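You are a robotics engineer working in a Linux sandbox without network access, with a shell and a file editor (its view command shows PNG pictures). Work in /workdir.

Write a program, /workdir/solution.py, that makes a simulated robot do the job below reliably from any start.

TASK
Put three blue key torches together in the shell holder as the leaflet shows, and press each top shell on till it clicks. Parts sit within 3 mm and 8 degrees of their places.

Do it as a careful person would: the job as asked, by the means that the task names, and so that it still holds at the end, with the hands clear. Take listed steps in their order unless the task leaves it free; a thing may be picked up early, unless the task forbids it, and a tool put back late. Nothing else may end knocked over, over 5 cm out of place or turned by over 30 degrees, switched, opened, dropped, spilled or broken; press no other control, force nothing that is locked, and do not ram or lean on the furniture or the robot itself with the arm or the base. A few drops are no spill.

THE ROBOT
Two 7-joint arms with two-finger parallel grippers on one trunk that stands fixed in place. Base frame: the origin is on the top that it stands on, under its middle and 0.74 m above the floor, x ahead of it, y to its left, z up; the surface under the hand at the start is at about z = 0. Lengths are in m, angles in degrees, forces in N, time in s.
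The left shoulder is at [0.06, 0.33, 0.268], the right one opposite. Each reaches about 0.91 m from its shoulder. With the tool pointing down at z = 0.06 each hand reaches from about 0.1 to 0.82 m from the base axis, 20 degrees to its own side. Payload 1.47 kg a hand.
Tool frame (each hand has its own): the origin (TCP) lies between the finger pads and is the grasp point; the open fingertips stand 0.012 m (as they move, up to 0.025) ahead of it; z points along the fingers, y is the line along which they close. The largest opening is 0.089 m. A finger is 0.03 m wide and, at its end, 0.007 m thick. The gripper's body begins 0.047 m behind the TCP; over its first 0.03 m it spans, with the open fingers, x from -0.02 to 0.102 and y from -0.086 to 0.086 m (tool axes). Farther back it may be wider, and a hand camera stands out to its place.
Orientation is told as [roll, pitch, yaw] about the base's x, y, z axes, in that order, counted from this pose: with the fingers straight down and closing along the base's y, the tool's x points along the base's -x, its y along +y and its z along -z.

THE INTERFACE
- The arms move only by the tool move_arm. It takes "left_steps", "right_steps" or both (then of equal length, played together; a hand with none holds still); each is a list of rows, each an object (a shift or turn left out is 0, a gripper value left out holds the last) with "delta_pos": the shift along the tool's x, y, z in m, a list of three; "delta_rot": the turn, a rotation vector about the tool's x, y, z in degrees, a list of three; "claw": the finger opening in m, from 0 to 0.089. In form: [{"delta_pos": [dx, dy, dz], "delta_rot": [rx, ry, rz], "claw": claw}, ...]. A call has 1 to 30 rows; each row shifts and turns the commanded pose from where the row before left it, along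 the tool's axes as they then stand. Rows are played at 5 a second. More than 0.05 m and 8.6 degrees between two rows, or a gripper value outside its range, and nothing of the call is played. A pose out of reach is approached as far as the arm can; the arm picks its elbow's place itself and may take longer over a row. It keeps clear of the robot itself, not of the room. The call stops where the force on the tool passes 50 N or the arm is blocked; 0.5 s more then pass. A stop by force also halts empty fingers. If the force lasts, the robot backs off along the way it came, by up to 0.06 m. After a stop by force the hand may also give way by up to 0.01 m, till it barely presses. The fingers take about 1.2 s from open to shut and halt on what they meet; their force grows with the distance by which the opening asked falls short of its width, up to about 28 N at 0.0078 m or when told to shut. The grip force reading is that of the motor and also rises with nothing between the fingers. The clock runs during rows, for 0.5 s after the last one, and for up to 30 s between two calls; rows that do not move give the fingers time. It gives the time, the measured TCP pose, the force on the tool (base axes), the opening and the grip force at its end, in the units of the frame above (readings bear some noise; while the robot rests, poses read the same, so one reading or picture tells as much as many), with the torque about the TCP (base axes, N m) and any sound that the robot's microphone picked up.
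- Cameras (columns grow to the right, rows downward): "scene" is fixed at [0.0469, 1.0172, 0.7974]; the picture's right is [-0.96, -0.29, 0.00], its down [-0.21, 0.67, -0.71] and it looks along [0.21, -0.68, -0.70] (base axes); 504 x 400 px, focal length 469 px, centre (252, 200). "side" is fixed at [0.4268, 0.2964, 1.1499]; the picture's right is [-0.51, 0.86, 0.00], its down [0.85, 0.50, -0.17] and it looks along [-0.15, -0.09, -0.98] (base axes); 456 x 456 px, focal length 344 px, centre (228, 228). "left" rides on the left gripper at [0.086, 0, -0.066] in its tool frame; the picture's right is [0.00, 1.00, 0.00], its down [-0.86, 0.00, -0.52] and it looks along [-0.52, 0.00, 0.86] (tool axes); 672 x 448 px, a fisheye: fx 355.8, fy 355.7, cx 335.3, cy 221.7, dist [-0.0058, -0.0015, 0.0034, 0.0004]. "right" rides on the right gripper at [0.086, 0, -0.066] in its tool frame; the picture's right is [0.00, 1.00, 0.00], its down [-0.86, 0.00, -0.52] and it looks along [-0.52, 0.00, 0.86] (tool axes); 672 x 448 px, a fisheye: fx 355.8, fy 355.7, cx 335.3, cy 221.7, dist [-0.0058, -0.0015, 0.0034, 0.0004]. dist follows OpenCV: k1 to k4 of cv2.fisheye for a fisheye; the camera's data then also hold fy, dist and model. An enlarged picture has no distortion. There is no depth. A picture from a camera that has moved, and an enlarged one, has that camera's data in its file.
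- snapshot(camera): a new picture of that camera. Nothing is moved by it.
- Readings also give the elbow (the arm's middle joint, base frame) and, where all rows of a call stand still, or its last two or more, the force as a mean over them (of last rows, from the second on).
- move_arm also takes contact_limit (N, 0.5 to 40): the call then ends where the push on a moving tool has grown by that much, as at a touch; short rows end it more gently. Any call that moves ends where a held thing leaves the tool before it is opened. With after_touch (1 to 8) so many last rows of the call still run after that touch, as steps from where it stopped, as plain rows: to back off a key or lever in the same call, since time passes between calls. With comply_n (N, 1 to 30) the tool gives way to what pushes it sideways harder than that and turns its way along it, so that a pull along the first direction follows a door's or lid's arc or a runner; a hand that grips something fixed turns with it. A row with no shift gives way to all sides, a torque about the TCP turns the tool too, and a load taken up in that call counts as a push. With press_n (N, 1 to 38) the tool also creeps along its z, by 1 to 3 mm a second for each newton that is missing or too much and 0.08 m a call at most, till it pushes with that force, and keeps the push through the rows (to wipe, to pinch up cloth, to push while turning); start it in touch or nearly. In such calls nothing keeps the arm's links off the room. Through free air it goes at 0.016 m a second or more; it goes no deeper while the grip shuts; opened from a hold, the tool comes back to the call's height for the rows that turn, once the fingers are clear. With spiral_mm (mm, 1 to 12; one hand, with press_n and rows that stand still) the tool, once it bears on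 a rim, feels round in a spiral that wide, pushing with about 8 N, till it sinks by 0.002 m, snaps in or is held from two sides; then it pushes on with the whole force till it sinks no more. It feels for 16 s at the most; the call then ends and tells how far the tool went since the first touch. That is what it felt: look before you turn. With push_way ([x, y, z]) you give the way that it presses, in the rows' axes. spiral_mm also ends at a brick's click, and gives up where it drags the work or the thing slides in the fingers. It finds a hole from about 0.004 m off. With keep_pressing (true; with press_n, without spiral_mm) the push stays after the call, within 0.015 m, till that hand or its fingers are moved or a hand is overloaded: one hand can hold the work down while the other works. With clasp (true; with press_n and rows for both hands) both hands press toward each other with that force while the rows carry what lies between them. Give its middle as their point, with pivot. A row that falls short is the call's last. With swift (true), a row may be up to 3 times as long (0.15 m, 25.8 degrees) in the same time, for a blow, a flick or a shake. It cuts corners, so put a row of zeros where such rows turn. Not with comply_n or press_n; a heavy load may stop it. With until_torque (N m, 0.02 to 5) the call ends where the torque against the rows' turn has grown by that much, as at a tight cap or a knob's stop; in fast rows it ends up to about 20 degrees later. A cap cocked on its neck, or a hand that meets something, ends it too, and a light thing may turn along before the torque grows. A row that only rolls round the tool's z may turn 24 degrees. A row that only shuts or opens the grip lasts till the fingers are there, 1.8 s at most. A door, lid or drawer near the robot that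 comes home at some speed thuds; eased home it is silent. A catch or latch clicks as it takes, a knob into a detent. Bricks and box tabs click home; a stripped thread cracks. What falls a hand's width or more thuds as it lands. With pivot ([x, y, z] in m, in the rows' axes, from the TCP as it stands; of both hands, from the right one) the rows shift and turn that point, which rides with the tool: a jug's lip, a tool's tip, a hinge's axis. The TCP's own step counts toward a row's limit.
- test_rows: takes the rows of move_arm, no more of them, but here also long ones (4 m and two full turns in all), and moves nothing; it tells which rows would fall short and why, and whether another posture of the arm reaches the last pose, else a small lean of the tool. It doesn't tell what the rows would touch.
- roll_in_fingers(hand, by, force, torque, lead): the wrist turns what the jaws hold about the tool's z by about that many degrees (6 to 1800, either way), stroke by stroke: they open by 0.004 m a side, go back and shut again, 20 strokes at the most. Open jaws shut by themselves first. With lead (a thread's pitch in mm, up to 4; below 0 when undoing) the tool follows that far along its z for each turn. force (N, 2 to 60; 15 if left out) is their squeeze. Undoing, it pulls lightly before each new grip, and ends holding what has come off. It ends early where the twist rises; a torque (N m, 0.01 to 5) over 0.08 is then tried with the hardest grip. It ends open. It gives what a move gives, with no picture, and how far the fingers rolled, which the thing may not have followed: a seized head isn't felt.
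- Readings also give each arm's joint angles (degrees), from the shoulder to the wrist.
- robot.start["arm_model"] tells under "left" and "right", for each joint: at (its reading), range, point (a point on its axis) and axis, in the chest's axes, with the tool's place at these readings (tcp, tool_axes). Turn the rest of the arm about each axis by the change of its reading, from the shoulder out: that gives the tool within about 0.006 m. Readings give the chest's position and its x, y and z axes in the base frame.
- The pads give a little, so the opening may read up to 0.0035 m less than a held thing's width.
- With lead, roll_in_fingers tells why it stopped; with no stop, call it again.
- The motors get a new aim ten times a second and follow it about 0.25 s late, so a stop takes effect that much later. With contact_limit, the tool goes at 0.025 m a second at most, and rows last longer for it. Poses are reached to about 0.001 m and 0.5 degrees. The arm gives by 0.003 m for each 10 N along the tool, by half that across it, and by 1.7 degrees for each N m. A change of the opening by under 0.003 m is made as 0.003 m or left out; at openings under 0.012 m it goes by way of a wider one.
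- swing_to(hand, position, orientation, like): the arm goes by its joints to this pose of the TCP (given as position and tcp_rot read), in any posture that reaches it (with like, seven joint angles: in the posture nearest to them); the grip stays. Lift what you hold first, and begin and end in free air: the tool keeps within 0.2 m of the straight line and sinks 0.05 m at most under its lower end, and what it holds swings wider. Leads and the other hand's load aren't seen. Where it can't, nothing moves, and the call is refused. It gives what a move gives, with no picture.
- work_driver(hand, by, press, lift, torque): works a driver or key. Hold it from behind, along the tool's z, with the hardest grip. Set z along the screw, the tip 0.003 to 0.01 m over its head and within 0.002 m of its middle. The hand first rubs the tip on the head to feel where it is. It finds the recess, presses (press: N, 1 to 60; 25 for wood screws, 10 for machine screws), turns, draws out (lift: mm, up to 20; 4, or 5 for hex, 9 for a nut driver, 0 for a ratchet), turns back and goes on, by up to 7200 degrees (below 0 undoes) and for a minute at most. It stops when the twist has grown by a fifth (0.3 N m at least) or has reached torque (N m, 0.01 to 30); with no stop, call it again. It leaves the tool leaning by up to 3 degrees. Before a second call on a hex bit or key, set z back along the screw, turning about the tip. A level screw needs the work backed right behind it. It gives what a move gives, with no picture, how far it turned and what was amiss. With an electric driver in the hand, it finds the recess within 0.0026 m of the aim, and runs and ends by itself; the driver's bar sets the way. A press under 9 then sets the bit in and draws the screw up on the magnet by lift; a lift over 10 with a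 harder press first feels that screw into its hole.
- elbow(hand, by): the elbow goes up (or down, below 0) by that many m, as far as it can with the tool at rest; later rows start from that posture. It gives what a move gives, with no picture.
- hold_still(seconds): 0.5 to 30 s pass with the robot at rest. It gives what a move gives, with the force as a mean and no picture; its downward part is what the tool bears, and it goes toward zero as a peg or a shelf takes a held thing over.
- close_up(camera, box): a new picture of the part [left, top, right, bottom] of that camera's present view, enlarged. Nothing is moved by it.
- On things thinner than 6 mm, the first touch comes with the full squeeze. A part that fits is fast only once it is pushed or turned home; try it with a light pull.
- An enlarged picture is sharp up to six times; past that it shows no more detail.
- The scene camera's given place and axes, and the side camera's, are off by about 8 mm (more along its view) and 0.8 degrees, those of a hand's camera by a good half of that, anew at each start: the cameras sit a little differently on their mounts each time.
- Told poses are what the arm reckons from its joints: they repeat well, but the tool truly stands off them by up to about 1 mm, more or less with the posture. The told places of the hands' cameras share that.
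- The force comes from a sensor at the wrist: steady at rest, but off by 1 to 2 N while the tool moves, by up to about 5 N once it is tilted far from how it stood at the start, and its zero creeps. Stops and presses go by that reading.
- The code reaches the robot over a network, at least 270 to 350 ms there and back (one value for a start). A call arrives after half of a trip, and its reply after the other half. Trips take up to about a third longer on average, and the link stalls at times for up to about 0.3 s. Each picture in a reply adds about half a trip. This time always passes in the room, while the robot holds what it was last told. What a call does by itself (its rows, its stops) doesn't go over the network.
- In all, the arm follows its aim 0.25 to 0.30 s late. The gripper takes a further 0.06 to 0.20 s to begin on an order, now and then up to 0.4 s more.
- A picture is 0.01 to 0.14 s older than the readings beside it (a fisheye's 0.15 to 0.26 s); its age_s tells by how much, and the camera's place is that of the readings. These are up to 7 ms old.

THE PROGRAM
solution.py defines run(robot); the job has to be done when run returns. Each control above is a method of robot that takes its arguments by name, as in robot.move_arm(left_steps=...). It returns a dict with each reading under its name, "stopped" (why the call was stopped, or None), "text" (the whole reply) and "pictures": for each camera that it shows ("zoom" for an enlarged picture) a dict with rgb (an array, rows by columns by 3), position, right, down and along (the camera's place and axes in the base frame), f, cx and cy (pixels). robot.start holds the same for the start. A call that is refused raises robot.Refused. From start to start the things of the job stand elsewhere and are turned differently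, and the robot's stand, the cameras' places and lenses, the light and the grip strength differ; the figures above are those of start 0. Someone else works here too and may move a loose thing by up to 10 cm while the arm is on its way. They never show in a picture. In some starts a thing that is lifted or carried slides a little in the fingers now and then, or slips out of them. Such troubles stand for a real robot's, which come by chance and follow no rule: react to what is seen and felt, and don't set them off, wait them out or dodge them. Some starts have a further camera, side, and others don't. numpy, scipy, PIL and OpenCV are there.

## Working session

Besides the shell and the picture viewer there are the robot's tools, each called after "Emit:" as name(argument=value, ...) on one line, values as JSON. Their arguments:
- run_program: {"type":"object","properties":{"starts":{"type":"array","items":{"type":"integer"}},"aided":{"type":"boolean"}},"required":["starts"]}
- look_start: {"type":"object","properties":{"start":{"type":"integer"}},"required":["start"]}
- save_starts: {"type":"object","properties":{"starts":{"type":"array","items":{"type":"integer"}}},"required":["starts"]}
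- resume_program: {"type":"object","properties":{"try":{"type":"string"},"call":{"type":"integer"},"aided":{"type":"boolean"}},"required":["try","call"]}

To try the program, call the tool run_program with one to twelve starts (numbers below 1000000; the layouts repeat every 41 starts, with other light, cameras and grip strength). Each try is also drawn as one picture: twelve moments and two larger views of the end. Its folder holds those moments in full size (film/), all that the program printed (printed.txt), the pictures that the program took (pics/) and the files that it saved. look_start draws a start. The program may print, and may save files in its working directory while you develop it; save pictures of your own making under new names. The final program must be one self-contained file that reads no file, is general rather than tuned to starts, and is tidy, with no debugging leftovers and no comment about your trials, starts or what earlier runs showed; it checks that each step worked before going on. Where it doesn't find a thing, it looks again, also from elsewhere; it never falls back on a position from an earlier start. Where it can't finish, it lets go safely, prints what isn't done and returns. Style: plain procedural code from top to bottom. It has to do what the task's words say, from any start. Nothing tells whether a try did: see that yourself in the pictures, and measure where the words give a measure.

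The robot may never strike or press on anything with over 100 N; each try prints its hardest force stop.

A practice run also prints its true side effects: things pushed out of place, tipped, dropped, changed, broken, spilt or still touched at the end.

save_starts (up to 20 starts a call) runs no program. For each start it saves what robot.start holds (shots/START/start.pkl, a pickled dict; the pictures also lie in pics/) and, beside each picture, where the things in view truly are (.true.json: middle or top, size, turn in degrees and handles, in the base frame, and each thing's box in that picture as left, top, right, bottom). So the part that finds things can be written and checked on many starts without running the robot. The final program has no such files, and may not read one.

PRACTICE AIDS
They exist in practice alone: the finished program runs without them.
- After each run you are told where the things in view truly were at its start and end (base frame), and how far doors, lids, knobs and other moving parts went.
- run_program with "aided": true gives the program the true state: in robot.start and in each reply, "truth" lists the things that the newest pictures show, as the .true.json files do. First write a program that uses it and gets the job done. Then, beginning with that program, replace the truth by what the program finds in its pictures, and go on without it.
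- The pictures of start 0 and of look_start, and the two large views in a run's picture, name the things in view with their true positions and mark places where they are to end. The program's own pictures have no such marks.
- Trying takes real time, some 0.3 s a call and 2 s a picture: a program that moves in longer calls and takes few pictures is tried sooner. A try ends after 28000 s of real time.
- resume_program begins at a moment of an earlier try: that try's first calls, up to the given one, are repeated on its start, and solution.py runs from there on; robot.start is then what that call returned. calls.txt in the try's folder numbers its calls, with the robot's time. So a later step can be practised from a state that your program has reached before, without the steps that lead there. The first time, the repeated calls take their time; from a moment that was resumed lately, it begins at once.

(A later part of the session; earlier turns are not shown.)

```bash
cd /workdir; awk '/saved at call 529/{f=1} f' runs/033_start9/log.txt | cut -c1-190 | head -48; echo; cat runs/02[5-9]*/log.txt runs/03[0-3]*/log.txt | grep -A12 "^swivel ring to" | grep " held \| look swivel" | cut -c1-150 | tail -64 | awk '/held/{print}' | sed 's/\[[0-9]*\] *//' | head -40
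```

```text
=== saved at call 529 cpu 350.49
swivel ring to 0 left price 0.0 
[141]   look swivel ring left [227.63   8.79  12.99  -0.26  -0.02   4.13] moved [-0.11 -1.15  1.82  0.36 -0.91  1.27] [0.71, 0.71, 0.52]
    lower 5 [-0.44  0.51  4.96] [0.04 0.01 0.03] [-2.3 -0.8 -0.1] 42.0
    lower 0 [-0.44 -0.39 -0.24] [0.04 0.01 0.03] [-2.2 -1.2 -0.2] 42.0
  gripped -0.24 28.8 [-2.08 -1.11  0.27] [-0.34 -0.29 -0.24]
[142]   held [-0.6  -0.26  0.81 12.35  3.06  0.01] 0.76 gap 28.0
  grip off 0 0.53 12.76
[143]   nest 0 [-0.46 -1.68  0.36 -0.17 -0.47  1.37] 0.71
    lower 5.5 [-0.28 -0.09  5.57] [-0.3  -0.   -0.03] [-2.1 -0.8  0.2] 28.0
    lower -3 [-0.18  2.91 -0.63] [-0.21 -0.05 -0.22] [-0.9  8.   4.1] 16.5
  left swivel ring -0.63 spare 0 nudge (0, 0)
  opened 35.3 [-2.09 -0.94  0.19]
[144]   nest 0 [-0.11 -1.38  0.17  0.01 -0.34  0.57] 0.66
  check button [ 0.34 -0.14 -0.54 -0.27  0.14 -0.44] 0.6 
  check reflector [ 1.15  0.08 -1.48  3.86  0.32 -0.02] 0.66 
  check cell module [ 0.44 -0.33 -0.72 -0.11 -0.03 -0.03] 0.84 
  check swivel ring [-1.87 -0.32  3.87  0.78 -0.32  0.19] 0.09 BAD
[145]   nest 0 [ 0.02 -1.18  0.66  0.22 -0.45  0.55] 0.67
[146]   check swivel ring [ -0.38   1.39   1.19  -5.2   -2.18 -10.04] 0.14 BAD
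[147]   nest 0 [ 0.21 -0.75  0.46  0.15 -0.31  0.61] 0.64
[148]   check swivel ring [  1.2    0.77  -3.42 -17.52 -10.17  -6.52] 0.17 BAD
  MISPLACED swivel ring
=== saved at call 555 cpu 362.19
swivel ring to 0 left price 0.0 
[149]   look swivel ring left [276.23 138.52  23.23  -3.57   1.28   7.06] moved [ 2.3   0.02 -0.71 -3.33  1.78  5.7 ] [0.17, 0.21, 0.2]
[150] [151] identify pale [279.83 138.47] [('cell', (0.29)), ('cell', (0.26)), ('cell', (0.26)), ('refl', (0.24)), ('refl', (0.18)), ('refl', (0.15)), ('refl', (0.16)), ('refl', (0.14)), ('r
[152]   unwind left None [12.4, -88.6, 25.6, 174.5, 40.3, 65.9, -29.2] [130.06 -42.47 237.22 181.4   -0.    31.  ]
[153] [154]    confirm [300.57 136.13  30.19  58.42  11.17 155.85] 0.21 0.19 rise -9.07 turned 5.53
   confirm [299.8  136.34  25.27  51.67   8.7  157.37] 0.2 0.19 rise -7.63 turned 6.4
   confirm [298.06 135.3   15.94  36.99  14.55 175.53] 0.22 0.21 rise 4.4 turned 7.54
   confirm [300.17 136.99   4.    35.94   8.51 155.57] 0.19 0.2 rise 10.73 turned 7.92
   confirm [266.84 141.87  -2.08 -41.18  18.66   0.16] 0.15 0.26 rise 6.26 turned 7.74
hunt swivel ring [279.83 138.47  18.  ] 20 [(0.19), (0.17), (0.16), (0.14)] [301.08 136.08  21.12  58.42  11.17 155.85]
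   confirm [268.12 137.14  31.13  69.68 -53.98  78.07] 0.55 0.43 rise 1.26 turned 4.67
   confirm [275.45 137.74  22.71 -89.35  -7.14  10.27] 0.46 0.61 rise 0.58 turned 12.05
   confirm [280.22 138.02  28.23 -82.14 -31.78 -22.57] 0.43 0.33 rise 5.14 turned 10.21
   confirm [275.39 137.96  21.78 -87.58  -3.44  11.03] 0.44 0.61 rise 1.23 turned 15.1
   confirm [279.01 137.83  21.34 -80.17 -36.79 -28.01] 0.4 0.29 rise 9.83 turned 13.74
hunt swivel ring [279.83 138.47  18.  ] 20 [(0.49), (0.39), (0.27), (0.32), (0.17)] [268.19 137.15  32.39  69.68 -53.98  78.07]
  unwind left None [71.8, -51.9, -55.6, 155.3, -11.0, 62.0, -86.2] [301.03 -10.   185.95  68.16  -0.    31.  ]
[155] [156] identify pale [279.21 138.09] [('cell', (0.29)), ('cell', (0.28)), ('cell', (0.28)), ('refl', (0.29)), ('refl', (0.2)), ('refl', (0.2)), ('refl', (0.16)), ('refl', (0.16)), ('ref
[157] identify pale [372.85 284.65] [('cell', (0.2)), ('cell', (0.2)), ('cell', (0.18)), ('refl', (0.23)), ('refl', (0.22)), ('refl', (0.22)), ('refl', (0.21)), ('refl', (0.21)), ('refl', (0
[158] [159] [160]    confirm [299.44 135.82  23.15  49.25   7.84 162.31] 0.22 0.19 rise -0.24 turned 6.66
   confirm [297.21 135.78   5.65   3.95  17.89 175.83] 0.19 0.18 rise -1.13 turned 6.89
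   confirm [301.19 135.55  14.58  48.7    5.63 158.76] 0.21 0.19 rise -3.64 turned 4.86
   confirm [266.11 142.04   1.35 -43.02  14.46  -0.63] 0.19 0.16 rise -2.99 turned 12.31
   confirm [299.77 136.31  12.13  33.23   7.8  161.81] 0.19 0.18 rise -0.11 turned 9.43

held [ 0.34 -0.25 -0.34  0.47 -0.06  0.98] 0.74 gap 28.9
held [-1.21 -0.51  0.07  0.15  0.03  0.53] 0.75 gap 28.9
held [-0.43  0.02  0.4   0.04  0.22 -0.43] 0.74 gap 28.7
held [ 0.05  0.2   0.24  0.02 -0.18 -0.46] 0.74 gap 28.7
held [ 0.5   0.4   0.58 -0.29 -0.15  0.36] 0.75 gap 28.7
held [ 0.21  0.22  0.04  0.17 -0.16 -0.69] 0.76 gap 28.9
held [-0.59 -0.15  0.38  0.04  0.43  0.44] 0.71 gap 28.9
held [-0.04  0.05  0.39  0.14  0.09 -0.79] 0.7 gap 28.9
held [ 0.43  0.56  0.26 -0.11 -0.06 -0.11] 0.75 gap 28.9
held [ 0.02  0.1   0.22 -0.24  0.03  0.23] 0.75 gap 28.7
held [-0.09 -0.29  0.19 -0.42 -0.17  0.39] 0.73 gap 28.8
held [-0.31 -0.66 -0.    0.36  0.15  0.78] 0.74 gap 28.9
held [-0.83 -0.19 -0.11  0.29  0.1   0.44] 0.73 gap 28.9
held [-1.07 -0.36  0.31  0.47  0.23  0.15] 0.7 gap 28.9
held [-0.26  0.29 -0.01  0.16 -0.07 -0.42] 0.77 gap 28.8
held [-0.63 -0.41  0.05  0.18  0.08  0.42] 0.76 gap 28.8
held [ 0.36  0.13 -0.21 -0.3  -0.06 -0.41] 0.78 gap 28.7
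held [-0.13 -0.11 -0.25  0.22 -0.11 -0.34] 0.78 gap 28.7
held [-0.84  0.2   0.18  0.11 -0.13 -0.27] 0.79 gap 28.7
held [-0.6  -0.26  0.81 12.35  3.06  0.01] 0.76 gap 28.0
held [ 0.21 -0.57  0.24 -0.22 -0.06  0.27] 0.75 gap 28.8
held [-0.01  0.   -0.04 -0.01  0.72 -0.02] 0.76 gap 28.8
held [-0.21 -0.32  0.27 -0.33 -0.11 -0.03] 0.74 gap 28.8
held [ 0.57  0.3   0.54 -0.13 -0.81 -0.43] 0.77 gap 28.8
held [ 0.43  0.47  0.25  0.19 -0.06 -0.78] 0.76 gap 28.8
held [ 0.51  0.1   0.47  0.24 -0.91 -0.19] 0.78 gap 28.8
held [ 0.29 -0.48  0.41 -0.34  0.01  0.78] 0.75 gap 28.8
held [-0.22  0.06  0.55 -0.1  -0.92 -0.26] 0.78 gap 28.8
held [ 0.58 -0.1   0.24  0.45 -0.23 -0.22] 0.76 gap 28.8
held [ 0.24 -0.22  0.68 -0.24 -0.96  0.4 ] 0.78 gap 28.8
held [ 0.66  0.78  0.18  1.39 -0.18 -1.62] 0.74 gap 28.8
```

```bash
cd /workdir; ls; wc -l src/*; ls runs | tail -20; cat tools/build.sh
```

```text
__pycache__
dev
pics
runs
shots
solution.py
src
src_bak_2015
start0
tools
v
   62 src/00_head.py
   84 src/10_mesh.py
  138 src/15_models.py
  215 src/20_fit.py
  109 src/30_motion.py
   75 src/40_look.py
  187 src/45_room.py
  358 src/50_find.py
  186 src/60_grip.py
  305 src/70_handle.py
  116 src/80_main.py
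 1835 total
032_start3
032_start4
032_start5
033_start11
033_start12
033_start13
033_start9
034_start9
035_start9
036_start12
037_start12
038_start12
039_start12
040_start9
041_start12
042_start9
043_start12
044_start12
045_start12
046_start13
#!/bin/bash
# build.sh [-r run_dir call] [dev files...]
cd /workdir
R=""
if [ "$1" = "-r" ]; then R="$2"; C="$3"; shift 3; fi
cat src/[0-8]*.py "$@" > solution.py
if [ -n "$R" ]; then
  F=runs/$R/world_$C.pkl; [ -f $F ] || F=runs/$R/world.pkl
  printf "\nRESUME_CALL = $C\nRESUME_WORLD = '%s'\n" "$(base64 -w0 $F)" >> solution.py
fi
python -m py_compile solution.py && wc -l solution.py
```

```bash
cd /workdir; cat src/70_handle.py src/80_main.py
```

```text
# ------------------------------------------------------------------ taking a part


def lower(arm, goal, heights, step=1.5):
    """Go down to the goal by way of these heights over it, till something is met. Returns the height left.

    The force reading wavers as the tool moves, so a touch where none is due counts only the second time.
    """
    for height in heights:
        if all(arm['pose'][2, 3] > goal[2, 3] + height and move(arm, [drawn_back(goal, height)], step, contact_limit=3)
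               for _ in range(1 + (height >= 0))):
            break
    trace('    lower', heights[-1], arm['pose'][:3, 3] - goal[:3, 3], six_of(inverse(goal) @ arm['pose'])[3:], arm['force'], arm['gap'])
    return arm['pose'][2, 3] - goal[2, 3]


def rise(arm):
    move(arm, [drawn_back(arm['aim'], 5), drawn_back(arm['aim'], 14), clear_above(arm, arm['aim'], arm['gap'])], 12)


def holds(way):
    return way['width'] - 4.5 < way['arm']['gap'] < way['span'] + 2.5


def let_go(way, slack=5):
    arm = way['arm']
    set_fingers(arm, max(way['span'], arm['gap']) + slack)
    trace('  opened', arm['gap'], arm['force'])
    arm['load'] = arm['load'][:0]
    rise(arm)


def look_again(world, arm, thing):
    """Measure a loose part from close by. Returns how far it lies from where it was thought to be, or None."""
    model, leeway = KINDS[thing['kind']]['model'], PERCHED if thing.get('perched') else ON_MAT
    view = close_view(arm, points_of(thing), 12)
    results = [refine(model, [screened(view, neighbours(world, thing))], pose, leeway, (0.4, 0.2))
               for reach, swing, count in ((4, 5, 1), (12, 180, 2))
               for pose, _ in locate(model, view, thing['pose'], reach, swing, leeway, count)]
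    pose, found = max(results, key=lambda result: result[1] + 0.05 * (result is results[0]))
    trace('  look', thing['kind'], arm['hand'], six_of(pose), 'moved', six_of(inverse(thing['pose']) @ pose), [round(float(f), 2) for p, f in results])
    if found < 0.42:
        return None
    off = max(gap_between(thing['pose'], pose))
    thing['pose'] = pose
    return off


def take(world, thing, way):
    """Look at the part again, grip it and lift it. Returns whether the hand holds it."""
    arm, tool = way['arm'], thing['pose'] @ way['pose']
    if not travel(world, arm, clear_above(arm, tool, way['gap']), min(way['gap'] + 20, WIDEST)):
        arm['failed'] += [tool, tool]
        return False
    off = look_again(world, arm, thing)
    if off is None:
        arm['failed'].append(tool)
        find_again(world, arm, thing)
    if off is None or off > 5:
        return False
    tool = thing['pose'] @ way['pose']
    move(arm, [drawn_back(tool, 30)], claw=way['gap'])
    left = lower(arm, tool, (14, 5), 4)
    if lowest(tool, way['width']) < 3.5 and left < 6.5:
        # So near the mat, its height is felt.
        over = lowest(tool, arm['gap']) - points_of(thing)[:, 2].min()
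        left = lower(arm, tool, (-9,), 2) + over
        move(arm, [raised(tool, left)])
    elif left < 6.5:
        left = lower(arm, tool, (0,), 2.5)
    arrived = left < 3.5 and norm((arm['pose'] - tool)[:2, 3]) < 2.5
    if arrived:
        set_fingers(arm, max(way['width'] - 8, 0))
    trace('  gripped', left, arm['gap'], arm['force'], arm['pose'][:3, 3] - tool[:3, 3])
    if not (arrived and holds(way)):
        trace('  GRIP FAILED')
        arm['failed'].append(tool)
        let_go(way, way['gap'] - max(way['span'], arm['gap']))
        return False
    way.update(taken=arm['pose'], held=inverse(arm['pose']) @ thing['pose'])
    arm['load'] = apply(way['held'], KINDS[thing['kind']]['model']['points'])
    thing['perched'] = False
    rise(arm)
    return still_held(world, thing, way)


def still_held(world, thing, way):
    """Whether the part is still between the fingers; if it isn't, it is looked for."""
    arm = way['arm']
    thing['pose'] = arm['pose'] @ way['held']
    if holds(way):
        return True
    trace('  LOST', thing['kind'], six_of(thing['pose']), arm['gap'], arm['text'][:200].split('\n')[0], arm['text'][-60:].split('\n')[-1])
    let_go(way)
    find_again(world, arm, thing)
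    return False


def measure_held(thing, way):
    """See how the part lies in the fingers now. Returns whether it was seen.

    Along the line of sight, a small part's place is hardly told by the picture.
    """
    arm, model = way['arm'], KINDS[thing['kind']]['model']
    thing['pose'] = arm['pose'] @ way['held']
    views = [close_view(arm, points_of(thing), 8)]
    tips = shift(apply(way['held'], middle_of(model))[0], 0, tip_ahead(way['width']) - 4)
    x, _, z = (tips - arm['eye'])[:3, 3]
    axes = arm['pose'] @ tips @ turn(y=np.degrees(np.arctan2(x, z)))
    for slides, tilts in (((0, 2, -2, 4, -4), (0,)), ((0, 2.5, -2.5, 5, -5, 8, -8), (0, 12, -12, 24, -24))):
        guesses = [axes @ shift(x) @ turn(y=tilt) @ inverse(axes) @ thing['pose'] for x in slides for tilt in tilts]
        pose, found = best_fit(model, views, guesses, (3, 1, size_of(model) ** 2 / 500, 2, 8, 2), axes)
        trace('  held', six_of(inverse(thing['pose']) @ pose), found, 'gap', arm['gap'])
        if found > 0.56:
            break
    if found > 0.4:
        thing['pose'], way['held'] = pose, inverse(arm['pose']) @ pose
    return found > 0.4


def lay_down(world, thing, way, seat):
    """Put the held part on a free place of the table, or else back where it was taken."""
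    arm = way['arm']
    for seats in ([seat], [seat], [], [], None):
        stop = None if seats is None else stop_for(world, thing, way, seats)
        if stop is None and seats is not None:
            continue
        tool = way['taken'] if stop is None else stop @ way['release']
        if travel(world, arm, clear_above(arm, tool, arm['gap']), step=25):
            if not move(arm, [drawn_back(tool, 30)], 12) and lower(arm, tool, (12,), 4) < 14:
                lower(arm, tool, (-6,), 2)
        if not still_held(world, thing, way):
            return
        if stop is None or gap_between(arm['pose'], tool)[0] < 10:
            trace('  laid', thing['kind'], six_of(thing['pose']))
            if stop is not None:
                thing['pose'] = stop @ way['rest']
            let_go(way)
            return
        trace('  STOP FAILED')
        arm['failed'] += [tool, tool]
        rise(arm)


# ------------------------------------------------------------------ putting a part in

IN_NEST = (2, 2, 1.5, 0.4, 0.4, 1.5)
# For each kind of part: how far over its seat it meets the first thing that could stop it, how low in
# the torch the fingertips can go, how far it may drop into its seat, and how far it may sit off the pads' place.
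SEATING = {
    'bottom shell': (9, 1, 3, 6), 'cell module': (6, RIM, 3, 4), 'reflector': (8, RIM, 4.5, 5),
    'button': (4, RIM, 3.3, 1.5), 'swivel ring': (4, 2, 0, 6), 'top shell': (4, RIM - 3, 0, 6)}
# Where to aim beside the seat, along and across the part, in one try after another.
NUDGES = [(0, 0), (0, 0.5), (0, -0.5), (0, 0), (-0.7, 0), (0.7, 0)]


def vantage(world, thing, way, seat, points):
    """A pose near the seat, with the tool turned as for it, from which the camera sees these points."""
    arm = way['arm']
    above = clear_above(arm, seat @ way['pose'], arm['gap'])
    choices = []
    for x in (0, -20, -40, -60):
        for y in (0, 35, -35, 70, -70):
            tool = above @ shift(x, y)
            if in_reach(arm, tool, 3) and room_left(world, apply(tool, np.vstack([hand_points(60), arm['load']]))) > 6:
                view = screened(dict(outlook(arm, tool), **arm['lens']), [dict(thing, pose=tool @ way['held'])])
                choices.append((share_in_sight(view, points) - np.hypot(x, y) / 400, tool))
    return max(choices, key=lambda choice: choice[0], default=(0, above))[1]


def measure_nest(world, view, nest):
    """The pose of the torch in this nest: that of its bottom shell, or of the outline printed for it; or None."""
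    parts = parts_in(world, nest)
    shell = parts.pop('bottom shell', None)
    model, pose = (KINDS['bottom shell']['model'], shell['pose']) if shell else (NEST, nest_pose(world, nest))
    guesses = [pose @ shift(x, y) for x, y in ((0, 0), (2, 0), (-2, 0), (0, 1.6), (0, -1.6))]
    seen, found = best_fit(model, [screened(view, parts.values())], guesses, IN_NEST)
    trace('  nest', nest, six_of(inverse(nest_pose(world, nest)) @ seen), found)
    if found < 0.4:
        return None
    if shell:
        shell['pose'] = seen
    return seen


def height_to_spare(thing, way):
    """How far over its seat the part will be when the fingertips meet the torch; None if the grip has gone astray."""
    kind, grip = thing['kind'], inverse(way['held'])
    _, floor, drop, leeway = SEATING[kind]
    spare = max(floor - apply(KINDS[kind]['seat'] @ grip, hand_points(way['width']))[:, 2].min(), 0)
    slide = (apply(grip, [0, 0, 25]) - apply(way['pose'], [0, 0, 25]))[0]
    trace('  grip off', spare, slide, gap_between(grip, way['pose'])[1])
    return spare if spare <= drop and -6 < slide < leeway and gap_between(grip, way['pose'])[1] < 16 else None


def put_in(world, thing, way, nest):
    """Lower the held part into its seat and let go. If it won't go in, it is laid on the table."""
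    arm, kind = way['arm'], thing['kind']
    torch = nest_pose(world, nest)
    outline = apply(torch, NEST['points'])
    for nudge in NUDGES:
        arrived = travel(world, arm, vantage(world, thing, way, torch @ KINDS[kind]['seat'], outline), step=25)
        if not still_held(world, thing, way):
            return
        if not arrived:
            arm['failed'].append(torch @ KINDS[kind]['seat'] @ way['pose'])
            break
        spare = height_to_spare(thing, way) if measure_held(thing, way) else None
        seen = measure_nest(world, screened(close_view(arm, outline, 8), [thing]), nest)
        if spare is None or seen is None:
            break
        seat = seen @ KINDS[kind]['seat']
        tool, entry = seat @ shift(*nudge) @ inverse(way['held']), SEATING[kind][0]
        move(arm, [at_height(tool, arm['pose'][2, 3]), raised(tool, entry + 14)], 15)
        if not still_held(world, thing, way):
            return
        left = lower(arm, tool, (entry + 8, entry + 4.5, entry + 1.5), 3)
        if left < entry + 3:
            left = lower(arm, tool, (-3,))
        trace('  left', kind, left, 'spare', spare, 'nudge', nudge)
        if SPIRAL and spare + 1.6 < left < entry + 3 and kind == 'cell module':
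            play(arm, [{}] * 5, press_n=SPIRAL[0], spiral_mm=SPIRAL[1])
            arm['aim'] = arm['pose']
            left = arm['pose'][2, 3] - tool[2, 3]
            trace('  SPIRAL', arm['pose'][:3, 3] - tool[:3, 3], arm['force'], [l for l in arm['text'].split('\n') if ':' not in l[:28]])
        if left < spare + (2.9 if kind == 'top shell' else 1.6) or not holds(way):
            if kind == 'top shell' and holds(way):
                thing['clicked'] = push(arm, 12)
            thing.update(pose=seat, nest=nest)
            let_go(way, 2.4 if kind == 'button' else 5)
            return
        trace('  STUCK')
        rise(arm)
    trace('  GIVING UP THIS GRIP')
    way.update(release_for(kind, inverse(way['held']), way['width']))
    lay_down(world, thing, way, torch @ KINDS[kind]['seat'])


def push(arm, force):
    """Press down with this force from where the tool touches. Returns whether that clicked."""
    start = arm['pose']
    play(arm, [{}] * 10, press_n=force, comply_n=2)
    arm['aim'] = arm['pose']
    trace('  pressed', force, six_of(inverse(start) @ arm['pose']), arm['force'], arm['text'].split('\n')[-1][:12])
    return any(sound in line for line in arm['text'].splitlines() if line.startswith('heard') for sound in ('snap', 'click'))


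def press_shut(world, arm, nest):
    """Press the top shell on with the shut fingertips. One that won't click is taken off again."""
    top = parts_in(world, nest)['top shell']
    yaw = 180 * round((yaw_of(arm['pose'] @ DOWN) - yaw_of(top['pose'])) / 180)
    for x, force in ((-6, 32), (-6, 38), (-24, 38), (24, 38)):
        tool = top['pose'] @ hand_pose(x, 0, 2 * RIM + tip_ahead(0), yaw)
        travel(world, arm, clear_above(arm, raised(tool, 8), 0), 0)
        move(arm, [raised(tool, 9)])
        lower(arm, tool, (-4,))
        top['clicked'] = push(arm, force) or top.get('clicked')
        rise(arm)
        if top['clicked']:
            return
    trace('  NO CLICK')
    seat = top['pose']
    top.update(pose=raised(seat, 3), perched=True)
    del top['nest']
    for way in ways_to_take(world, top, other_grips('top shell', top['pose']))[:1]:
        if take(world, top, way):
            lay_down(world, top, way, seat)


def sits(world, thing, view):
    """Measure a part of a torch, and return whether it is in its place."""
    part, alone = KINDS[thing['kind']], thing['kind'] == 'bottom shell'
    torch = nest_pose(world, thing['nest']) if alone else parts_in(world, thing['nest'])['bottom shell']['pose']
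    seat = torch @ part['seat']
    guesses = [thing['pose']] + [raised(seat, z) for z in (3, 6)]
    pose, found = best_fit(part['model'], [screened(view, neighbours(world, thing))], guesses, (2, 2, 2, 4, 4, 4))
    distance, angle = gap_between(seat, pose)
    good = found > 0.42 and (distance < 6 and angle < 3 if alone else distance < 2.6 and angle < 6)
    trace('  check', thing['kind'], six_of(inverse(seat) @ pose), found, '' if good else 'BAD')
    if found > 0.42:
        thing['pose'] = pose
    return good


def inspect(world, arm, nest):
    """Return whether the parts of this open torch sit in their places; those that don't count as loose again."""
    parts = parts_in(world, nest)
    doubted = [thing for thing in parts.values() if thing['kind'] != 'bottom shell' or len(parts) == 1]
    twist = polar(arm, arm['pose'])[3]
    for again in (0, 1, 2):
        target = np.mean([points_of(thing).mean(0) for thing in doubted], 0)
        travel(world, arm, lookout(world, arm, target, 165, twist + again * (60 if twist < 180 else -60), 10 * again), WIDEST)
        view = close_view(arm, np.vstack([points_of(thing) for thing in parts.values()]), 6)
        measure_nest(world, view, nest)
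        doubted = [thing for thing in doubted
                   if not sits(world, thing, close_view(arm, points_of(thing), 10) if again else view)]
        if not doubted:
            return True
    for thing in doubted:
        trace('  MISPLACED', thing['kind'])
        thing['perched'] = True
        del thing['nest']
    return False


# ------------------------------------------------------------------ the job


def loose_parts(world, kind):
    return [thing for thing in world['things'] if thing['kind'] == kind and 'nest' not in thing]


def next_move(world, loose, nests):
    """The one of these parts that is easiest to bring to one of these nests, the way and the nest; or None.

    Where no grip serves at both ends, the way has a stop on the table.
    """
    kind = loose[0]['kind']
    seats = {nest: nest_pose(world, nest) @ KINDS[kind]['seat'] for nest in nests}
    moves = []
    for thing in loose:
        ways = [(direct_way(world, thing, seat), nest) for nest, seat in seats.items()]
        ways = [(way, nest) for way, nest in ways if way]
        moves += [(way['price'] + len(ways) + 3 * thing.get('tries', 0), thing, way, nest) for way, nest in ways]
    for _, thing, way, nest in sorted(moves, key=lambda move: move[0]):
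        if allowed(world, thing, way):
            return thing, way, nest
    for skews in ((0,), (10, -10, 20, -20, 30, -30)):
        relays = [(thing, way) for thing in loose
                  for way in ways_to_take(world, thing, other_grips(kind, thing['pose'], skews))[:40]]
        relays.sort(key=lambda relay: relay[1]['price'] + 3 * relay[0].get('tries', 0))
        for thing, way in islice((relay for relay in relays if allowed(world, *relay)), 12):
            for nest in nests:
                if stop_for(world, thing, way, [seats[nest]]) is not None:
                    return thing, way, nest
    return None


def nests_lacking(world, kind):
    """The nests that hold all the parts before this kind, and not this one."""
    before = list(KINDS)[:list(KINDS).index(kind)]
    held = [parts_in(world, nest) for nest in range(3)]
    return [nest for nest in range(3) if kind not in held[nest] and all(other in held[nest] for other in before)]


def advance(world, kind):
    """Bring one part of this kind nearer to its seat. Returns whether there was anything to try."""
    if not loose_parts(world, kind):
        seek(world, world['arms'][0], kind, world['holder'][:3, 3], np.inf)
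    loose = loose_parts(world, kind)
    on_holder = [thing for thing in loose if floor_under(world, points_of(thing).mean(0)) and thing.get('tries', 0) < 4]
    choices = (next_move(world, group, nests_lacking(world, kind)) for group in (on_holder, loose) if group)
    choice = next(filter(None, choices), None)
    if choice is None:
        trace('NO WAY', kind)
        return False
    thing, way, nest = choice
    trace(kind, 'to', nest, way['arm']['hand'], 'price', way['price'], 'relay' * ('release' in way))
    if kind == 'top shell' and 'release' not in way and not inspect(world, way['arm'], nest):
        return True
    thing['tries'] = thing.get('tries', 0) + 1
    if take(world, thing, way):
        if 'release' in way:
            lay_down(world, thing, way, nest_pose(world, nest) @ KINDS[kind]['seat'])
            thing['tries'] -= 1
        else:
            put_in(world, thing, way, nest)
    if 'nest' in thing and kind == 'top shell':
        press_shut(world, way['arm'], nest)
    elif 'nest' in thing:
        inspect(world, way['arm'], nest)
    save_world(world)
    return True


def forget(world, kind):
    """Forget the loose parts of this kind and the grips that failed, so that they are seen and tried afresh."""
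    world['things'] = [thing for thing in world['things'] if thing['kind'] != kind or 'nest' in thing]
    for arm in world['arms']:
        arm['failed'] = []


def assemble(world):
    """Put in the parts, kind after kind, going back to any that has left its seat."""
    moves_left = dict.fromkeys(KINDS, 24)
    while True:
        kind = next((kind for kind in KINDS if moves_left[kind] > 0 and nests_lacking(world, kind)), None)
        if kind is None:
            return
        moves_left[kind] -= 1
        if not advance(world, kind):
            moves_left[kind] -= 8
            forget(world, kind)


def finish(world):
    """Put down what a hand still holds, take the hands clear, and tell what isn't done."""
    for arm in world['arms']:
        if len(arm['load']):
            lower(arm, at_height(arm['pose'], 0), (-1,), 3)
            let_go(dict(arm=arm, span=0))
    for arm in world['arms']:
        park(world, arm)
    for nest in range(3):
        lacking = [kind for kind in KINDS if kind not in parts_in(world, nest)]
        if lacking:
            print('Not done: torch %d lacks its %s.' % (nest + 1, ', '.join(lacking)))


def run(robot):
    world = dict(arms=[new_arm(robot, hand) for hand in ('left', 'right')], things=[], trays=[], holder=None, leaflet=None)
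    try:
        if take_stock(world):
            assemble(world)
        else:
            print('Not done: the holder was not found.')
    except robot.Refused as refusal:
        print('Stopped, as the robot refused a call:', refusal)
    finish(world)
```

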